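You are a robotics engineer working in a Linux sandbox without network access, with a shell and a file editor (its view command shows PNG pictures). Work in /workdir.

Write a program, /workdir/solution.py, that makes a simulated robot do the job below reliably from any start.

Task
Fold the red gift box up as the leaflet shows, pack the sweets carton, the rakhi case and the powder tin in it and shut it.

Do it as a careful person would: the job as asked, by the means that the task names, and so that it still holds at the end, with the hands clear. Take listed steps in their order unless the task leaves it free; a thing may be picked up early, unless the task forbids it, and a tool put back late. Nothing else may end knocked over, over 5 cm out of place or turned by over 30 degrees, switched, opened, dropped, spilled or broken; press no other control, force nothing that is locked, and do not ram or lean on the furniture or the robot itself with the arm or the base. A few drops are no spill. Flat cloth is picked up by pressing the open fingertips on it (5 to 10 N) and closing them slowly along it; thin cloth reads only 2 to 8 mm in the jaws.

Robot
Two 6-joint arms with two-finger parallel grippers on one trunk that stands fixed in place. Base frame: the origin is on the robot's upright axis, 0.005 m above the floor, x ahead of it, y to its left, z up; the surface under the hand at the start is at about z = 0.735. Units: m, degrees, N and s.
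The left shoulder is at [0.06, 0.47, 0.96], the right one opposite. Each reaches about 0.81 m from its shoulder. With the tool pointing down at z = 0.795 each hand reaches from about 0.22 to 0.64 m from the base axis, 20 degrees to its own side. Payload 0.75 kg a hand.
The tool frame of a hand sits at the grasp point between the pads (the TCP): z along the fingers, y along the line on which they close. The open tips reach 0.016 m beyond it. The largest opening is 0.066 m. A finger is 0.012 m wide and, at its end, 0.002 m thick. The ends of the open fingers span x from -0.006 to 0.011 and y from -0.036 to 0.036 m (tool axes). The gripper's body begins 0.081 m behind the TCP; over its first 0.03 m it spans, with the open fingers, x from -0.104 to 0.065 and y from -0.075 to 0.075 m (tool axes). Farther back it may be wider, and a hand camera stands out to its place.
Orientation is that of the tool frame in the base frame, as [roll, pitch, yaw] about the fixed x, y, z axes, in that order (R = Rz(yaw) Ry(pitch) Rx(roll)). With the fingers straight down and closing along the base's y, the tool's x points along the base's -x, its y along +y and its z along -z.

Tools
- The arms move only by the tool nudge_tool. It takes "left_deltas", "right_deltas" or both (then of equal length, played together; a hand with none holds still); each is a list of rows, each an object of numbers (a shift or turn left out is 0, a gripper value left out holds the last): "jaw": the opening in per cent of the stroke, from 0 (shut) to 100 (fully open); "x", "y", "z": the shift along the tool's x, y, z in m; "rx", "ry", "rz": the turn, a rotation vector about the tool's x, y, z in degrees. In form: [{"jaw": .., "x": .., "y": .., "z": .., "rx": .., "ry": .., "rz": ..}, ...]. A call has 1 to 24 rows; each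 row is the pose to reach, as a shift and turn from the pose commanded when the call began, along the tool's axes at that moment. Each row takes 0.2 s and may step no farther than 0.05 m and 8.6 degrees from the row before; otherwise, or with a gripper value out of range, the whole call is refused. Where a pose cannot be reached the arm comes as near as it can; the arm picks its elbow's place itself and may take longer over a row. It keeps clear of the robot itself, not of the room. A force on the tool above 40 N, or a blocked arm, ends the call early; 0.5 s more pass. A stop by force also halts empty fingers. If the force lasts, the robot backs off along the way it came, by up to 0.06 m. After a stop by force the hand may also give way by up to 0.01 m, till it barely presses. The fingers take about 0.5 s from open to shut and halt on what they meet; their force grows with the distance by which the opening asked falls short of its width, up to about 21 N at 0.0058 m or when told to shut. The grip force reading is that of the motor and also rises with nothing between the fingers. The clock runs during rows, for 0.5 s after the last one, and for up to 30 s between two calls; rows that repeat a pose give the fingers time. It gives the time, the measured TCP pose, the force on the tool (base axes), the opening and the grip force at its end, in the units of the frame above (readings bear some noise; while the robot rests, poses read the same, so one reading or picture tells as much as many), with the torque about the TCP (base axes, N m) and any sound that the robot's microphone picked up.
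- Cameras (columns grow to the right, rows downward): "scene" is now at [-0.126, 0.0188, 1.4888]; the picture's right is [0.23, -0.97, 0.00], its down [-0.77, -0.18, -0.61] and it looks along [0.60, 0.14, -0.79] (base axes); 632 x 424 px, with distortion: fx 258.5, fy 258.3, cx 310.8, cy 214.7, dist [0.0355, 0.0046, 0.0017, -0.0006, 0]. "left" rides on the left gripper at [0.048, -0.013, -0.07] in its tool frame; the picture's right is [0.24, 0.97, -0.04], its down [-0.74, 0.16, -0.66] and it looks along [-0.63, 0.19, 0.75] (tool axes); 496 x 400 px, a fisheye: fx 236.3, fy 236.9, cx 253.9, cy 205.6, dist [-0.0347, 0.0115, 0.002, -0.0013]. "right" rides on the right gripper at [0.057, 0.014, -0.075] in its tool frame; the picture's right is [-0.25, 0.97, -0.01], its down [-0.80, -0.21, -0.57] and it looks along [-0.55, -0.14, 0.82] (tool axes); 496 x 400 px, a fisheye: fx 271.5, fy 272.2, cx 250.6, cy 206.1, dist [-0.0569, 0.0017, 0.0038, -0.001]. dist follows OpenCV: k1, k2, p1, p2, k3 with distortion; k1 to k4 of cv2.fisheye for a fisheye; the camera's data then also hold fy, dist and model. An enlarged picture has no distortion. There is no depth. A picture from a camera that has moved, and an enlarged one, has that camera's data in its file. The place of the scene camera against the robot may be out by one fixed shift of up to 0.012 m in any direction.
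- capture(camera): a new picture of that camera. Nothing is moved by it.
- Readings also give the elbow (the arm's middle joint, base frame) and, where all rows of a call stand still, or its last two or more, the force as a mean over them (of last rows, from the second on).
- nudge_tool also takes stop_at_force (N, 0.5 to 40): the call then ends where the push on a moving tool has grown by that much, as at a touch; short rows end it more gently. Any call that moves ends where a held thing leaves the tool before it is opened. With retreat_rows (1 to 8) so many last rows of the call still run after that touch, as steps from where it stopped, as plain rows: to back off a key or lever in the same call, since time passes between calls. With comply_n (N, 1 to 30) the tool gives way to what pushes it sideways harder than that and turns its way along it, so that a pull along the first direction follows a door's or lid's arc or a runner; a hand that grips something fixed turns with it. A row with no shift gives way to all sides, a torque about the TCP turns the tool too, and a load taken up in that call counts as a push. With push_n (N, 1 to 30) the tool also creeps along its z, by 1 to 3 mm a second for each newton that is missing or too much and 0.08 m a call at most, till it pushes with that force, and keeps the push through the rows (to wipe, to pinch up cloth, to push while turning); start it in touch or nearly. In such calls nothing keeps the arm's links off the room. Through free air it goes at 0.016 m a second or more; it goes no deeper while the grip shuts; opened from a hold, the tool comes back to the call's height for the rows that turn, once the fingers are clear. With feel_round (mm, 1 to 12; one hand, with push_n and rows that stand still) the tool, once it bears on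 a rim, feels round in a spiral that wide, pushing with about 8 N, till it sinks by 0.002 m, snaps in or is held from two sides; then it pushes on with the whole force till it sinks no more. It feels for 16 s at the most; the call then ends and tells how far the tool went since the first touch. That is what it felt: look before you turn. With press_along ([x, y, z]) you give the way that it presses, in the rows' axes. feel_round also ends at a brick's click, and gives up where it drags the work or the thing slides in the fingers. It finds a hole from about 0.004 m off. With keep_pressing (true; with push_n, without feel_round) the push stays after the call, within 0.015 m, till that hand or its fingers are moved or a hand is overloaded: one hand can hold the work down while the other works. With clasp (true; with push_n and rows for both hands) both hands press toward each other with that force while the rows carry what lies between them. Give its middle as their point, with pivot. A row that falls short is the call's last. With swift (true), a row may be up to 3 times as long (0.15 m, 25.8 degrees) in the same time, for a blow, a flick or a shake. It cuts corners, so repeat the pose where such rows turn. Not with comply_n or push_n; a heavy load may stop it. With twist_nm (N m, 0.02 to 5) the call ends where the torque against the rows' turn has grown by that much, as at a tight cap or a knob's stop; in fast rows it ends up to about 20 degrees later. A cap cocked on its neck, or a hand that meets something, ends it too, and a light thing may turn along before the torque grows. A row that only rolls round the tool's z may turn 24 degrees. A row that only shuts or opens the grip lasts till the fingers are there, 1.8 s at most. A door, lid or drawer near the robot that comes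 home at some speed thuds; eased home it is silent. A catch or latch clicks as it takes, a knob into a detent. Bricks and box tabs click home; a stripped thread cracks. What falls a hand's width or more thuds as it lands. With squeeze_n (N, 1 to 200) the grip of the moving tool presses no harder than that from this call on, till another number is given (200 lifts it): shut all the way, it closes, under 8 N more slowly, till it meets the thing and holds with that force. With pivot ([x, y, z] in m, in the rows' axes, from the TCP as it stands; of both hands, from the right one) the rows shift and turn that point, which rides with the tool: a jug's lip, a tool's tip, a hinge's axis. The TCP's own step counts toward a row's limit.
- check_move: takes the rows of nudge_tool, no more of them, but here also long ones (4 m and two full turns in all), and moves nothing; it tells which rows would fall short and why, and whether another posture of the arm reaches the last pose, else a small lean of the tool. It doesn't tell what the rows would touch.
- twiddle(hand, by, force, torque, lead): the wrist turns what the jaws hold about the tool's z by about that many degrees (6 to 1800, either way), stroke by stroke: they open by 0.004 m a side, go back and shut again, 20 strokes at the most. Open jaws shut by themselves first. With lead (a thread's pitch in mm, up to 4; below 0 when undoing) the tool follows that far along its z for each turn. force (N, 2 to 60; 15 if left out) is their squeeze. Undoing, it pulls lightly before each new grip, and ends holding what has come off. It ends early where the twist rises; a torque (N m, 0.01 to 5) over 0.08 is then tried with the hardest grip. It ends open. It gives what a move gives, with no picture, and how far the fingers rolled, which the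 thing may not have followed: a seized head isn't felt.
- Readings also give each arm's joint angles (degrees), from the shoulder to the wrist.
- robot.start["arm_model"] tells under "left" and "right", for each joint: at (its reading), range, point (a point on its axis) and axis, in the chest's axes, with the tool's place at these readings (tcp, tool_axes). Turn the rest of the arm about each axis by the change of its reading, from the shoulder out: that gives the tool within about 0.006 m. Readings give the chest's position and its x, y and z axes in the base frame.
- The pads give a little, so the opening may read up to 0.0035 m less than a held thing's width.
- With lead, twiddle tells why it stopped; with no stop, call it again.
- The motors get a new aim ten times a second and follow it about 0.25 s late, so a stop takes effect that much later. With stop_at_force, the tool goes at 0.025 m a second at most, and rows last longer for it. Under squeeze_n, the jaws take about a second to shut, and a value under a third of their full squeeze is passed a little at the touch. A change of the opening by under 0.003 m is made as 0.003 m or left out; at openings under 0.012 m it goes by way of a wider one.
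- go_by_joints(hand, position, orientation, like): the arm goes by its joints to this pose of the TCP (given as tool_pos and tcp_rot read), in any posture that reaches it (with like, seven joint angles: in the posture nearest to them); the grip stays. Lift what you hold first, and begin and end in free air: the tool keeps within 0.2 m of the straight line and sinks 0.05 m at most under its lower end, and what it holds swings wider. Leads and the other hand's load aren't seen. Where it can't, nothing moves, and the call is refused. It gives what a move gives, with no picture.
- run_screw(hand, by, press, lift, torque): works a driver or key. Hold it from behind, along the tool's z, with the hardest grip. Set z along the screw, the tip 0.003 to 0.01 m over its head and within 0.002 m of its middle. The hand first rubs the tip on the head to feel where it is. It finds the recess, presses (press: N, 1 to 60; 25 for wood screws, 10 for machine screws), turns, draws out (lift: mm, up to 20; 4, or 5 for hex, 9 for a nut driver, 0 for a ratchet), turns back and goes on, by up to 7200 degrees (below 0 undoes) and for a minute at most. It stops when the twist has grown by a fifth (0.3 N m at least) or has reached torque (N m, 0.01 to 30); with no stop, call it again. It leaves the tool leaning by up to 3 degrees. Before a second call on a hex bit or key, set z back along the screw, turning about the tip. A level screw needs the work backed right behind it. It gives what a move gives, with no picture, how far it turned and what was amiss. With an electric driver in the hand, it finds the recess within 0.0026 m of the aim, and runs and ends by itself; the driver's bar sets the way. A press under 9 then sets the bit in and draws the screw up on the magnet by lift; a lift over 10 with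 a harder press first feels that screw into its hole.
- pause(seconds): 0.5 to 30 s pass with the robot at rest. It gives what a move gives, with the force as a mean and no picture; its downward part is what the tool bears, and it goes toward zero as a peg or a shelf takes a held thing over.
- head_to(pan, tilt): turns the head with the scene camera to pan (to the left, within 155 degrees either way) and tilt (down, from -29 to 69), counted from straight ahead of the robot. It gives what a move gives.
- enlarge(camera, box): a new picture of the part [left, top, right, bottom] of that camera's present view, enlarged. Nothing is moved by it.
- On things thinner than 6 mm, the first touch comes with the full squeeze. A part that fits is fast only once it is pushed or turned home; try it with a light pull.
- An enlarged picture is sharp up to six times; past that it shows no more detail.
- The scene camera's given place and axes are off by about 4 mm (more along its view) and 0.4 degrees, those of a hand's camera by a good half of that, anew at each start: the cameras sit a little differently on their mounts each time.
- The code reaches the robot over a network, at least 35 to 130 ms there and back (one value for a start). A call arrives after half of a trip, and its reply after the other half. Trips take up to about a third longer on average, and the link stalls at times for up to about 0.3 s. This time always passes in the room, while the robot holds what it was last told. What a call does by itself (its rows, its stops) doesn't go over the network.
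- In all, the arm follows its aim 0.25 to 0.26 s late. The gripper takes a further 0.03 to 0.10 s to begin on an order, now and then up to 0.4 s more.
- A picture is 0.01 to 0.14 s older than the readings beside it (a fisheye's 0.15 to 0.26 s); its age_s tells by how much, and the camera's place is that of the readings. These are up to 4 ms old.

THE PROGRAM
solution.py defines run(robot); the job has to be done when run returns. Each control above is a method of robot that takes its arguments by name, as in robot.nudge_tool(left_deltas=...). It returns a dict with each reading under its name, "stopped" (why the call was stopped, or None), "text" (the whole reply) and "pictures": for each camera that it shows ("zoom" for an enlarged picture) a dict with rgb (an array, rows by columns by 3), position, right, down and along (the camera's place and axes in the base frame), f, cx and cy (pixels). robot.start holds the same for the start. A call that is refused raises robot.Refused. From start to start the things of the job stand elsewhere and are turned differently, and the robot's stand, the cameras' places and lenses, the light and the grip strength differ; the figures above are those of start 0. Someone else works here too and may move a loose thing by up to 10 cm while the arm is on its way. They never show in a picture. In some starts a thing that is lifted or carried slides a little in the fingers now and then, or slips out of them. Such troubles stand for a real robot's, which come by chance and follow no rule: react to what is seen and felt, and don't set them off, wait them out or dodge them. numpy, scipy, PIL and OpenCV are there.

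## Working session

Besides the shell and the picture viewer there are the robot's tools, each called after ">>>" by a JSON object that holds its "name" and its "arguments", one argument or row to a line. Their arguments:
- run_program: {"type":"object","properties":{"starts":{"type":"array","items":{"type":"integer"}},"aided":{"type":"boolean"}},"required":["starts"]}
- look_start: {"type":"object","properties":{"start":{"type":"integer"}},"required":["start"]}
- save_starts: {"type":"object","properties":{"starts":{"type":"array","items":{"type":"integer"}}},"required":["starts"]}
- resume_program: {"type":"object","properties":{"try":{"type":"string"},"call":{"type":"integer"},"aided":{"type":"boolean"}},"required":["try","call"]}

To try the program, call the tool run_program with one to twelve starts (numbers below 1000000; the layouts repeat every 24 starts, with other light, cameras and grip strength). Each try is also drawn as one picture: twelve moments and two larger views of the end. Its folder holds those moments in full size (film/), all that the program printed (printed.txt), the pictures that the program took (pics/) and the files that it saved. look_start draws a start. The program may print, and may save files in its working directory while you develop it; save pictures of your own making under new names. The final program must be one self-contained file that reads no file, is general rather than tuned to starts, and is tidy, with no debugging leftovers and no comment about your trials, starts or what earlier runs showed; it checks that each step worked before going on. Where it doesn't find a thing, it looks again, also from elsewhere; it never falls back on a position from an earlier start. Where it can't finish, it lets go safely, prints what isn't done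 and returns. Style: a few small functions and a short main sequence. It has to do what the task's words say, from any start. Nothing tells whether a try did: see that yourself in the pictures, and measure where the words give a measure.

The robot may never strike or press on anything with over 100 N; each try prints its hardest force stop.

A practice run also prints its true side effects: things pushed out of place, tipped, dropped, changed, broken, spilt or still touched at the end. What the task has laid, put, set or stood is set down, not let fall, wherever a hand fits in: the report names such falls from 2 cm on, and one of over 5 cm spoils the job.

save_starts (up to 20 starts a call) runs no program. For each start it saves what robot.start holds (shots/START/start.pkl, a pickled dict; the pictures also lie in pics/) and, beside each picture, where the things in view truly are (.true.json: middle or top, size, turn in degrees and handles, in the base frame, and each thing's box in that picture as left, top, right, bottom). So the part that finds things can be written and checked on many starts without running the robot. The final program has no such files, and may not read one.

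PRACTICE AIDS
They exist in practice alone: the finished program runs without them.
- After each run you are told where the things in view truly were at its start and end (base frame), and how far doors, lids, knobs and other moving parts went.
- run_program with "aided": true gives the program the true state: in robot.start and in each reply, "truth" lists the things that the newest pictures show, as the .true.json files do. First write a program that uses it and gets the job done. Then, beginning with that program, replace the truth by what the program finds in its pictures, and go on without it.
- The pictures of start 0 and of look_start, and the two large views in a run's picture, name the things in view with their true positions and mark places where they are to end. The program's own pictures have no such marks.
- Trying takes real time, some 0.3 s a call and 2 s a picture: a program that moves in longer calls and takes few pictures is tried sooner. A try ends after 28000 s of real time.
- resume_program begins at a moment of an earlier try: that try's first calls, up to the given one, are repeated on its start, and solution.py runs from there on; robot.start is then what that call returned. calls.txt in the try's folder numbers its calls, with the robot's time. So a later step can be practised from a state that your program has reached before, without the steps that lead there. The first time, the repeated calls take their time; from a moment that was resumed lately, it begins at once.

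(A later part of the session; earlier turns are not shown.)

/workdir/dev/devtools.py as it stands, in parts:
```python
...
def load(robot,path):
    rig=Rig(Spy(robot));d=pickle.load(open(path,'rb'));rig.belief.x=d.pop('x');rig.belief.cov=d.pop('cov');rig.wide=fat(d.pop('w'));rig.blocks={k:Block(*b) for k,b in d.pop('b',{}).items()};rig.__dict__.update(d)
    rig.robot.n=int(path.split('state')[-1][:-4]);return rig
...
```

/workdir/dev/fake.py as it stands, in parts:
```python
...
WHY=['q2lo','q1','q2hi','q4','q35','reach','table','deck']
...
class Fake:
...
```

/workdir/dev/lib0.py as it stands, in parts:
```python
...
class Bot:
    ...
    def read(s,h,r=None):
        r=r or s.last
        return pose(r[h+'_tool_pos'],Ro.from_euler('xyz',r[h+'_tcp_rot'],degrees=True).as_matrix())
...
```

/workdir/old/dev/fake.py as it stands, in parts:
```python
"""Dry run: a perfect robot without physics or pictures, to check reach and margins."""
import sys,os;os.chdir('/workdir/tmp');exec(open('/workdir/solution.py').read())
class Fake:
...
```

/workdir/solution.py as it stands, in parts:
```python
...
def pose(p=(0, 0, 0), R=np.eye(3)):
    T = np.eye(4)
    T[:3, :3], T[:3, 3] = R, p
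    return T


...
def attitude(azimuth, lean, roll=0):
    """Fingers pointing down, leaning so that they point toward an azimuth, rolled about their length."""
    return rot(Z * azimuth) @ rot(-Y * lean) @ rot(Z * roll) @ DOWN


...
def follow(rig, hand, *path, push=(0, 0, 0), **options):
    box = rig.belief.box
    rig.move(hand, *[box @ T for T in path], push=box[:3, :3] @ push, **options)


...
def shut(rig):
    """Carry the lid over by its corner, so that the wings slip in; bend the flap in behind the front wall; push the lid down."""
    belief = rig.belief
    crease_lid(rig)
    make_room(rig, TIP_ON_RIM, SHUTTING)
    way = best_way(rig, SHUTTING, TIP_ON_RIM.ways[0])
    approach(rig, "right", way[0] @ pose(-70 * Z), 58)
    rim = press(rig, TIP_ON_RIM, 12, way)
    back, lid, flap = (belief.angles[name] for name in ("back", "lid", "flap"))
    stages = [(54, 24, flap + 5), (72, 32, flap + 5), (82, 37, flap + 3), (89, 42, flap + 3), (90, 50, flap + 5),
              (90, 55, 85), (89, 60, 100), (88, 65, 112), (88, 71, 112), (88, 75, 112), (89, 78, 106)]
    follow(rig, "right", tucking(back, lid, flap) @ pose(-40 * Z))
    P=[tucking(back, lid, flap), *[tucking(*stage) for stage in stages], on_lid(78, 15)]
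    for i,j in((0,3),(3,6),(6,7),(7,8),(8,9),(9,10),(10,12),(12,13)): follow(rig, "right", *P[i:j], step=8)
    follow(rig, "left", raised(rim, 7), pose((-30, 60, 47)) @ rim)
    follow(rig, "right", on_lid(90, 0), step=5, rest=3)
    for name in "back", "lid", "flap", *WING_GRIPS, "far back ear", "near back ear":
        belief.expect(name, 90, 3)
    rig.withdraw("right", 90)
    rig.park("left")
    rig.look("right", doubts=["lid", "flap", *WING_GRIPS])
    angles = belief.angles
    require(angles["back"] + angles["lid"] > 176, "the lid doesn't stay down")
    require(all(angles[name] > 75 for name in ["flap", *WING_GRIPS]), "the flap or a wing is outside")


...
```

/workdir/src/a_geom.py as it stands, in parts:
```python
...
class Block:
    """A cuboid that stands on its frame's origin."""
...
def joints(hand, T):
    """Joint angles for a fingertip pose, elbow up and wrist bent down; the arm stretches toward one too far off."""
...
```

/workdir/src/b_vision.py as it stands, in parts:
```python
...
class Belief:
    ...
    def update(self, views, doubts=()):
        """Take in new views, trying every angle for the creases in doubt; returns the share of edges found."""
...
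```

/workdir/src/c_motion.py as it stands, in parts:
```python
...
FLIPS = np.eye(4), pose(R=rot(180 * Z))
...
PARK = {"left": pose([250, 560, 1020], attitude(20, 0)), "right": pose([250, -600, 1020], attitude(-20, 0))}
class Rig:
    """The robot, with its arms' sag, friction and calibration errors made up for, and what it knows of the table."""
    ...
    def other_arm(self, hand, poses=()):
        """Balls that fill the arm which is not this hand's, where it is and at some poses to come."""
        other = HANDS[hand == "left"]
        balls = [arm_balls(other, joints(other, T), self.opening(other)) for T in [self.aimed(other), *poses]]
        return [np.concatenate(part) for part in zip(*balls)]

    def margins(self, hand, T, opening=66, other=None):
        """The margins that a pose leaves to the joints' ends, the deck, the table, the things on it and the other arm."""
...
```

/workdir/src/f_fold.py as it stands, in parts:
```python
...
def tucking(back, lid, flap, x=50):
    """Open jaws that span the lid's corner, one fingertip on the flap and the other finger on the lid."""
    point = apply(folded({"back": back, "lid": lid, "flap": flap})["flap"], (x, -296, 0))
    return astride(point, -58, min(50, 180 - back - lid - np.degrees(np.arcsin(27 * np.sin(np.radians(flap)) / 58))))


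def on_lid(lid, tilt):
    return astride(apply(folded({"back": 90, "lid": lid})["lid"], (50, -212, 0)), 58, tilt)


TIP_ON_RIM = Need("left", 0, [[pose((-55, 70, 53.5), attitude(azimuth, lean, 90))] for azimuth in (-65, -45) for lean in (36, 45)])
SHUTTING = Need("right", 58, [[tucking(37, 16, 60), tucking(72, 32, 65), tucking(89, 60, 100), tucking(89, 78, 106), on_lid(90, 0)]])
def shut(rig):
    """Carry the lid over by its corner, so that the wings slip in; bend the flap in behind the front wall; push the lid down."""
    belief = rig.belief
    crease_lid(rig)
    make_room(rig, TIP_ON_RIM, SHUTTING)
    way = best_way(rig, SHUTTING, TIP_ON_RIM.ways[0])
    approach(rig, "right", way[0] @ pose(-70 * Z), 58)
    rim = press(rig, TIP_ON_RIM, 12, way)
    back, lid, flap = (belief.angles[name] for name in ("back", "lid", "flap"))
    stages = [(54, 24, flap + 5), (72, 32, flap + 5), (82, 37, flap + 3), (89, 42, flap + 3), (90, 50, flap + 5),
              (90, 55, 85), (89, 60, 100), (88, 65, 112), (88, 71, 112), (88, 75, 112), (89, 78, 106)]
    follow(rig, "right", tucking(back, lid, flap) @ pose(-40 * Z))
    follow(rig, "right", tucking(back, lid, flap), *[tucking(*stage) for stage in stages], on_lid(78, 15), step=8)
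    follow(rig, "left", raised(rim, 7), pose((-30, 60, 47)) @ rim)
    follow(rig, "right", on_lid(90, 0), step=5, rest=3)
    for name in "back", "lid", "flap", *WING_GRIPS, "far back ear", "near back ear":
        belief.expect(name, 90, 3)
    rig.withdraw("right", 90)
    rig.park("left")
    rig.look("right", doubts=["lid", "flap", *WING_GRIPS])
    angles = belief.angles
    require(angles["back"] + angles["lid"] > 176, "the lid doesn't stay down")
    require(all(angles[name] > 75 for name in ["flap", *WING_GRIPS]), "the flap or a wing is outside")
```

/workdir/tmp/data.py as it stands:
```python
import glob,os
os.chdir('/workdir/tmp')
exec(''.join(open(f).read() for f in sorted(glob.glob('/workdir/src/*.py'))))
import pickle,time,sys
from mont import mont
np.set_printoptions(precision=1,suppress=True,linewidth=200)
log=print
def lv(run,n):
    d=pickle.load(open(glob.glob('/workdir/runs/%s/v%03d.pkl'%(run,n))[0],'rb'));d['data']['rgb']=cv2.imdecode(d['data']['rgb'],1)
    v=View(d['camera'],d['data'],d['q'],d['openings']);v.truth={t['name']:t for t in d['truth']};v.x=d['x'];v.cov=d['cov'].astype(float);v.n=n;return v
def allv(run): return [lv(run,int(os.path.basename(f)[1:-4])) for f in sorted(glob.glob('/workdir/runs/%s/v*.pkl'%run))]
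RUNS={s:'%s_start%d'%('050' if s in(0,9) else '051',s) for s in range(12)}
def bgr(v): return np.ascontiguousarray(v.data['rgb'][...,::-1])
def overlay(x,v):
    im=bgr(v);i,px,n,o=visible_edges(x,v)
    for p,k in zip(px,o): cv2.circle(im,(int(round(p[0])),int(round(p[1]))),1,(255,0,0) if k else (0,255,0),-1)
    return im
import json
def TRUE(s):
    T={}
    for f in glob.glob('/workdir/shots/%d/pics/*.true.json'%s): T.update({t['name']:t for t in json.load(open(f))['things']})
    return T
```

>>> {"name": "resume_program", "arguments": {
  "try": "059_start0",
  "call": 609,
  "aided": true
}}

```text
start 0: the program ran to its end; ended at 1083 s after 29 calls; force stops 1, the hardest at 40 N; side effects: gift roll is still touched; gift lid is still touched; gift flap is still touched; picture: runs/060_start0/film.png
truly, at the start (base frame, m): red gift box middle [0.392, -0.141, 0.736], turned -170.0 degrees; sweets carton middle [0.325, 0.17, 0.755], turned 86.0 degrees; red gift box inside top [0.392, -0.143, 0.737], turned -170.0 degrees; rakhi case middle [0.399, 0.114, 0.754], turned 105.0 degrees; powder tin middle [0.504, 0.105, 0.755], turned 9.0 degrees; small project board middle [0.41, 0.135, 0.741], turned 84.0 degrees; red gift box back wall middle [0.41, -0.241, 0.736], turned to 0.0 degrees (shut 90.0, open 0.0); red gift box inner wall middle [0.364, 0.013, 0.736], turned to -0.0 degrees (shut 90.0, open 0.0); red gift box lid middle [0.427, -0.336, 0.736], turned to -0.0 degrees (shut 90.0, open 0.0); red gift box wall top middle [0.369, -0.014, 0.736], turned to -0.1 degrees (shut 90.0, open 0.0); red gift box left back ear middle [0.524, -0.219, 0.736], turned to 0.0 degrees (shut 90.0, open 0.0); red gift box right back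 ear middle [0.295, -0.26, 0.736], turned to 0.0 degrees (shut 90.0, open 0.0); red gift box front wall middle [0.374, -0.042, 0.736], turned to 0.0 degrees (shut 90.0, open 0.0); red gift box left side middle [0.507, -0.121, 0.736], turned to 0.1 degrees (shut 90.0, open 0.0); red gift box left lid wing middle [0.533, -0.321, 0.736], turned to 0.0 degrees (shut 90.0, open 0.0); red gift box right side middle [0.277, -0.162, 0.736], turned to -0.0 degrees (shut 90.0, open 0.0)
truly, at the end (base frame, m): red gift box middle [0.435, -0.182, 0.736], turned 173.0 degrees; sweets carton middle [0.431, -0.216, 0.747], turned -7.0 degrees; red gift box inside top [0.435, -0.183, 0.737], turned 173.0 degrees; rakhi case middle [0.409, -0.147, 0.746], turned 173.0 degrees; powder tin middle [0.473, -0.162, 0.746], turned 92.0 degrees; red gift box right front ear middle [0.382, -0.103, 0.762], turned to 89.7 degrees (shut 90.0, open 0.0); red gift box lid flap middle [0.442, -0.124, 0.853], turned to 65.0 degrees (shut 90.0, open 0.0); red gift box wall top middle [0.444, -0.11, 0.788], turned to 96.8 degrees (shut 90.0, open 0.0); red gift box front wall middle [0.444, -0.108, 0.762], turned to 89.5 degrees (shut 90.0, open 0.0); red gift box inner wall middle [0.443, -0.113, 0.762], turned to 82.6 degrees (shut 90.0, open 0.0); red gift box left lid wing middle [0.522, -0.199, 0.811], turned to 87.9 degrees (shut 90.0, open 0.0); red gift box right lid wing middle [0.347, -0.177, 0.811], turned to 87.9 degrees (shut 90.0, open 0.0); red gift box right side middle [0.344, -0.171, 0.762], turned to 89.8 degrees (shut 90.0, open 0.0); red gift box lid middle [0.432, -0.202, 0.826], turned to 62.8 degrees (shut 90.0, open 0.0); red gift box left side middle [0.525, -0.193,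 0.762], turned to 89.8 degrees (shut 90.0, open 0.0); red gift box right back ear middle [0.363, -0.246, 0.762], turned to 89.3 degrees (shut 90.0, open 0.0)
truly, parts that move: red gift box back wall turns from 90 (shut) to 0 (open) degrees: 0 at the start, 0 to 36.3 on the way, 36.3 at the end; red gift box inner wall turns from 90 (shut) to 0 (open) degrees: -0 at the start, -0 to 84.2 on the way, 82.6 at the end; red gift box lid turns from 90 (shut) to 0 (open) degrees: -0 at the start, -0 to 62.8 on the way, 62.8 at the end; red gift box wall top turns from 90 (shut) to 0 (open) degrees: -0.1 at the start, -0.1 to 96.8 on the way, 96.8 at the end; red gift box left back ear turns from 90 (shut) to 0 (open) degrees: 0 at the start, 0 to 90 on the way, 89.3 at the end; red gift box right back ear turns from 90 (shut) to 0 (open) degrees: 0 at the start, 0 to 89.3 on the way, 89.3 at the end; red gift box front wall turns from 90 (shut) to 0 (open) degrees: 0 at the start, 0 to 89.5 on the way, 89.5 at the end; red gift box left side turns from 90 (shut) to 0 (open) degrees: 0.1 at the start, 0.1 to 89.8 on the way, 89.8 at the end
```

```bash
cd /workdir && ./lg 060
```

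```text
 look 613 0.68 [ 430.7 -184.3 -7.7] (434, -182, 736, -7, 0) front 90/? rim 90/95.0 inner 89/? back 34/36.3 lid 15/11.2 flap 63/60.8 fs 92/89.7 ffe 90/? fbe 85/86.4 fwing 85/84.8 ns 89/89.7 nfe 90/? nbe 85/86.4 nwing 88/86.0
 look 617 0.69 [ 429.9 -184.1 -7.6] (434, -182, 736, -7, 0) rim 90/95.0 inner 89/84.2
 . r [ 49.9 -233.7 189.7] [ 49.5 -270.8 145. ] w58.1 F0.0 [ 1 -1 4]
 623 {back 36, lid 11, flap 61, fwing 85} (434, -182, 736, -7, 0)
 . r [ 50.2 -29. 194.7] [ 50.3 -66.2 150. ] w58.1 F0.4 [-8 -2 1]
 626 {lid 25, flap 70, fwing 85, nwing 86} (434, -182, 736, -7, 0)
 . r [ 52. 58.1 133.7] [ 51.6 1.9 119.1] w58.1 F0.2 [-10 -6 0]
 628 {lid 49, flap 68, fwing 88, nwing 88} (434, -182, 736, -7, 0)
 . r [ 52.4 62.8 123. ] [ 52.4 5. 114.6] w58.4 F1.2 [-10 -6 6]
 630 {lid 53, flap 71, fwing 88, nwing 88} (434, -182, 736, -7, 0)
 . r [ 53.2 64.6 118.8] [ 53.6 6.5 113.2] w58.4 F0.6 [-9 -6 13]
 632 {lid 61, flap 63, fwing 88, nwing 88} (434, -182, 736, -7, 0)
 . r [ 53.6 66.2 117.5] [ 54.2 8.2 113.7] w58.1 F0.8 [-11 -6 21]
 634 {lid 62, flap 63, fwing 88, nwing 88} (434, -182, 736, -7, 0)
 . r [ 54.8 68.9 115. ] [ 55.6 12.2 116.3] w56.7 F0.1 [-17 -12 28]
 636 {lid 62, flap 63, fwing 88, nwing 88} (434, -182, 736, -7, 0)
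 !! 637 stopped in row 3 (right hand) the force on the tool passed its limit at 40 N (the readings are from after the stop); the commanded pose is now the measured one
MISHAP stopped in row 3 (right hand) the force on the tool passed its limit at 40 N (the readings are from after the stop); the commanded pose is now the measured one [shut, follow, move, send2, send]
== saved 637 mishap t=1083
 638 end {front 90, rim 97, inner 83, lid 63, flap 65, fs 90, fwing 88, ns 90, nfe 90, nbe 89, nwing 88} (435, -182, 736, -7, 0)
```

```bash
cd /workdir && cat > tmp/st.py <<'E'
__name__='x';exec(open('/workdir/dev/fake.py').read())
def state(run,n):
    d=pickle.load(open(glob.glob('/workdir/runs/%s/state%d.pkl'%(run,n))[0],'rb'));rig=Rig(Fake());rig.reply=dict(rig.reply);rig.t=0
    rig.belief.x=d.pop('x');rig.belief.cov=d.pop('cov');d.pop('w');rig.blocks={k:Block(*b) for k,b in d.pop('b').items()};rig.__dict__.update(d);return rig
def show(rig,tag,need,box=None,other=None):
    box=rig.belief.box if box is None else box
    for i,way in enumerate(need.ways):
        for f,F in enumerate(FLIPS):
            m=np.min([rig.margins(need.hand,box@T@F,need.opening,other) for T in way],0);print(tag,i,f,*['%s %.0f'%(w,v) for w,v in zip(WHY+list(rig.blocks)+['arm'],m) if v<25],'|',joints(need.hand,box@way[-1]@F).round())
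E
cat > tmp/t1.py <<'E'
exec(open('/workdir/tmp/st.py').read())
rig=state('060_start0',632);print(rig.aim)
show(rig,'shut',SHUTTING,None,rig.other_arm('right'))
for f,F in enumerate(FLIPS):
    rig.aim['right']=joints('right',PARK['right'])
    show(rig,'tip, right flip %d'%f,TIP_ON_RIM,None,rig.other_arm('left',[rig.belief.box@T@F for T in SHUTTING.ways[0]]))
cv2.imwrite('/workdir/tmp/m.png',bgr(lv('060_start0',634)))
E
python3 tmp/t1.py
```

```text
{'left': array([ -62.1,   50.7,   66.9,   12.2,   26.3, -108. ]), 'right': array([34.7, 39.3, 71.3,  3.3, 65.6, 39. ])}
shut 0 0 arm 9 | [37. 46. 67.  0. 67. 44.]
shut 0 1 q35 7 arm -26 | [  37.   45.   69.    0.   66. -135.]
tip, right flip 0 0 0 arm 11 | [-58.  52.  65. -18.  29. -62.]
tip, right flip 0 0 1 arm 11 | [-58.  51.  66. -18.  29. 117.]
tip, right flip 0 1 0 q4 5 | [-57.  49.  75. -43.  16. -37.]
tip, right flip 0 1 1 q4 4 q35 24 | [-57.  49.  75. -43.  16. 142.]
tip, right flip 0 2 0 arm 14 | [ -62.   51.   67.   12.   28. -109.]
tip, right flip 0 2 1 arm 14 | [-63.  51.  66.  13.  28.  70.]
tip, right flip 0 3 0 q4 -2 | [ -63.   49.   76.   34.   13. -131.]
tip, right flip 0 3 1 q4 -1 | [-63.  49.  76.  35.  13.  48.]
tip, right flip 1 0 0 arm -28 | [-58.  52.  65. -18.  29. -62.]
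tip, right flip 1 0 1 arm -28 | [-58.  51.  66. -18.  29. 117.]
tip, right flip 1 1 0 q4 5 arm -12 | [-57.  49.  75. -43.  16. -37.]
tip, right flip 1 1 1 q4 4 q35 24 arm -12 | [-57.  49.  75. -43.  16. 142.]
tip, right flip 1 2 0 arm -26 | [ -62.   51.   67.   12.   28. -109.]
tip, right flip 1 2 1 arm -26 | [-63.  51.  66.  13.  28.  70.]
tip, right flip 1 3 0 q4 -2 arm -8 | [ -63.   49.   76.   34.   13. -131.]
tip, right flip 1 3 1 q4 -1 arm -8 | [-63.  49.  76.  35.  13.  48.]
```

View /workdir/tmp/m.png

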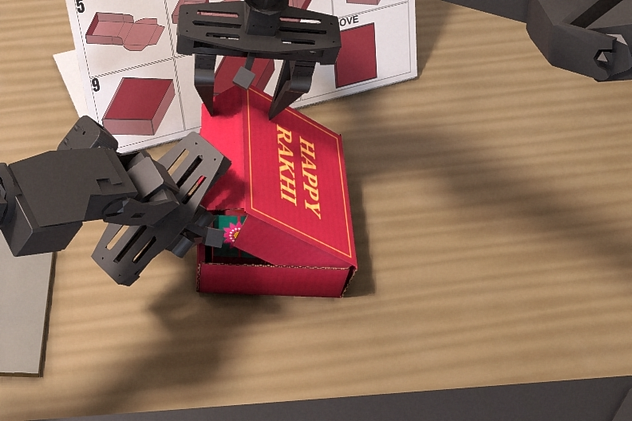

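```bash
cd /workdir && python3 - <<'E'
p='src/f_fold.py';s=open(p).read()
s=s.replace("[[pose((-55, 70, 53.5), attitude(azimuth, lean, 90))] for azimuth in (-65, -45) for lean in (36, 45)]","[[pose((-76, 71, 53.5), attitude(azimuth, 36, 90))] for azimuth in (-60, -45)]")
s=s.replace('''    stages = [(54, 24, flap + 5), (72, 32, flap + 5), (82, 37, flap + 3), (89, 42, flap + 3), (90, 50, flap + 5),
              (90, 55, 85), (89, 60, 100), (88, 65, 112), (88, 71, 112), (88, 75, 112), (89, 78, 106)]
''','''    stages = [(54, 24, flap + 5), (72, 32, flap + 5), (82, 37, flap + 5), (89, 42, 75), (90, 48, 88),
              (90, 54, 100), (89, 60, 110), (88, 65, 114), (88, 71, 114), (88, 75, 112), (89, 78, 106)]
''')
open(p,'w').write(s)
E
./rs 059_start0 609 10; python3 - <<'E'
s=open('/workdir/solution.py').read()
s=s.replace('''    follow(rig, "right", tucking(back, lid, flap), *[tucking(*stage) for stage in stages], on_lid(78, 15), step=8)
''','''    P=[tucking(back, lid, flap), *[tucking(*stage) for stage in stages], on_lid(78, 15)]
    for i,j in((0,5),(5,7),(7,9),(9,10),(10,12),(12,13)): follow(rig, "right", *P[i:j], step=8)
''')
open('/workdir/solution.py','w').write(s)
E
```

```text
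(no output)
```

>>> {"name": "resume_program", "arguments": {
  "try": "059_start0",
  "call": 609,
  "aided": true
}}

```text
start 0: the program ran to its end; ended at 1100 s after 38 calls; force stops 0; side effects: none; picture: runs/061_start0/film.png
truly, at the start (base frame, m): red gift box middle [0.392, -0.141, 0.736], turned -170.0 degrees; sweets carton middle [0.325, 0.17, 0.755], turned 86.0 degrees; red gift box inside top [0.392, -0.143, 0.737], turned -170.0 degrees; rakhi case middle [0.399, 0.114, 0.754], turned 105.0 degrees; powder tin middle [0.504, 0.105, 0.755], turned 9.0 degrees; small project board middle [0.41, 0.135, 0.741], turned 84.0 degrees; red gift box back wall middle [0.41, -0.241, 0.736], turned to 0.0 degrees (shut 90.0, open 0.0); red gift box inner wall middle [0.364, 0.013, 0.736], turned to -0.0 degrees (shut 90.0, open 0.0); red gift box lid middle [0.427, -0.336, 0.736], turned to -0.0 degrees (shut 90.0, open 0.0); red gift box wall top middle [0.369, -0.014, 0.736], turned to -0.1 degrees (shut 90.0, open 0.0); red gift box left back ear middle [0.524, -0.219, 0.736], turned to 0.0 degrees (shut 90.0, open 0.0); red gift box right back ear middle [0.295, -0.26, 0.736], turned to 0.0 degrees (shut 90.0, open 0.0); red gift box front wall middle [0.374, -0.042, 0.736], turned to 0.0 degrees (shut 90.0, open 0.0); red gift box left side middle [0.507, -0.121, 0.736], turned to 0.1 degrees (shut 90.0, open 0.0); red gift box left lid wing middle [0.533, -0.321, 0.736], turned to 0.0 degrees (shut 90.0, open 0.0); red gift box right side middle [0.277, -0.162, 0.736], turned to -0.0 degrees (shut 90.0, open 0.0)
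truly, at the end (base frame, m): red gift box middle [0.434, -0.182, 0.736], turned 173.0 degrees; sweets carton middle [0.43, -0.216, 0.747], turned -7.0 degrees; red gift box inside top [0.434, -0.183, 0.737], turned 173.0 degrees; rakhi case middle [0.408, -0.147, 0.746], turned 172.0 degrees; powder tin middle [0.473, -0.161, 0.746], turned 91.0 degrees; red gift box wall top middle [0.443, -0.11, 0.788], turned to 95.0 degrees (shut 90.0, open 0.0); red gift box lid middle [0.433, -0.187, 0.788], turned to 91.9 degrees (shut 90.0, open 0.0); red gift box left lid wing middle [0.521, -0.195, 0.768], turned to 88.0 degrees (shut 90.0, open 0.0); red gift box lid flap middle [0.443, -0.116, 0.767], turned to 87.8 degrees (shut 90.0, open 0.0); red gift box left side middle [0.524, -0.193, 0.762], turned to 89.7 degrees (shut 90.0, open 0.0); red gift box inner wall middle [0.443, -0.112, 0.762], turned to 84.2 degrees (shut 90.0, open 0.0); red gift box front wall middle [0.444, -0.107, 0.762], turned to 89.5 degrees (shut 90.0, open 0.0); red gift box left back ear middle [0.487, -0.262, 0.762], turned to 89.5 degrees (shut 90.0, open 0.0); red gift box right front ear middle [0.382, -0.102, 0.762], turned to 89.6 degrees (shut 90.0, open 0.0); red gift box back wall middle [0.424, -0.257, 0.762], turned to 87.7 degrees (shut 90.0, open 0.0); red gift box right lid wing middle [0.346, -0.172, 0.768], turned to 88.0 degrees (shut 90.0, open 0.0)
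truly, parts that move: red gift box back wall turns from 90 (shut) to 0 (open) degrees: 0 at the start, 0 to 87.7 on the way, 87.7 at the end; red gift box inner wall turns from 90 (shut) to 0 (open) degrees: -0 at the start, -0 to 84.2 on the way, 84.2 at the end; red gift box lid turns from 90 (shut) to 0 (open) degrees: -0 at the start, -0 to 91.9 on the way, 91.9 at the end; red gift box wall top turns from 90 (shut) to 0 (open) degrees: -0.1 at the start, -0.1 to 95 on the way, 95 at the end; red gift box left back ear turns from 90 (shut) to 0 (open) degrees: 0 at the start, 0 to 90 on the way, 89.5 at the end; red gift box right back ear turns from 90 (shut) to 0 (open) degrees: 0 at the start, 0 to 88.3 on the way, 88.3 at the end; red gift box front wall turns from 90 (shut) to 0 (open) degrees: 0 at the start, 0 to 89.5 on the way, 89.5 at the end; red gift box left side turns from 90 (shut) to 0 (open) degrees: 0.1 at the start, 0.1 to 89.7 on the way, 89.7 at the end
```

```bash
cd /workdir && ./lg 061 | tail -n +5
```

```text
 . r [ 51.2 44.1 150.3] [ 51. -9.7 128.2] w58.1 F0.3 [-9 -5 -1]
 626 {lid 41, flap 72, fwing 86, nwing 86} (434, -182, 736, -7, 0)
 . r [ 51.1 55.7 115.5] [ 50.9 -1.6 106.2] w58.1 F0.0 [-9 -6 1]
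 628 {lid 61, flap 81, fwing 88, nwing 88} (434, -182, 736, -7, 0)
 . r [49.9 57.4 93.8] [49.7 -1. 91.3] w58.4 F1.2 [-9 -5 2]
 630 {lid 69, flap 96, fwing 88, nwing 88} (434, -182, 736, -7, 0)
 . r [49.7 60.3 79.5] [49.5 2.1 83.2] w58.4 F0.7 [-9 -7 0]
 632 {lid 74, flap 99, fwing 88, nwing 88} (434, -182, 736, -7, 0)
 . r [49.3 65.8 59.8] [49.2 9.2 73. ] w58.1 F0.6 [-12 -9 2]
 634 {lid 81, flap 94, fwing 88, nwing 88} (434, -182, 736, -7, 0)
 . r [51. 64.5 87. ] [51. 8.3 72.3] w58.1 F0.1 [12 8 -4]
 636 {lid 81, flap 94, fwing 88, nwing 88} (434, -182, 736, -7, 0)
 . l [-104.6 127.5 103.2] [-104.6 127.5 103.2] w0.0 F16.5 [ 5 -12 -4]
 638 {back 87, lid 81, flap 94, fwing 88, nwing 88} (434, -182, 736, -7, 0)
 . r [51.2 69. 54.8] [50.8 10.9 54.6] w58.1 F0.0 [-10 -8 2]
 640 {back 88, lid 92, flap 88, fwing 88, nwing 88} (434, -182, 736, -7, 0)
 . r [ 50.4 69.2 146.2] [ 50.3 11.1 146.3] w58.1 F0.1 [ 1 2 -6]
 642 {lid 92, flap 88, fwing 88, nwing 88} (434, -182, 736, -7, 0)
 look 646 0.68 [ 430.6 -183.6 -7.6] (434, -182, 736, -7, 0) rim 90/95.0 inner 89/84.2 back 87/87.7 lid 92/91.9 flap 123/87.8 fbe 90/89.5 fwing 60/88.0 nbe 90/? nwing 78/88.0
MISHAP the flap or a wing is outs [shut, require]
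== saved 646 mishap t=1097
 647 end {front 90, rim 95, inner 84, back 88, lid 92, flap 88, fs 90, fbe 90, fwing 88, nfe 90, nwing 88} (434, -182, 736, -7, 0)
```

```bash
cd /workdir && ls && wc -l src/*.py
```

```text
dev
lg
mk
old
pics
rs
runs
shots
solution.py
src
start0
tmp
  216 src/a_geom.py
  244 src/b_vision.py
   83 src/b_wares.py
  254 src/c_motion.py
   96 src/d_survey.py
  142 src/e_work.py
  310 src/f_fold.py
  139 src/g_pack.py
   39 src/h_main.py
 1523 total
```

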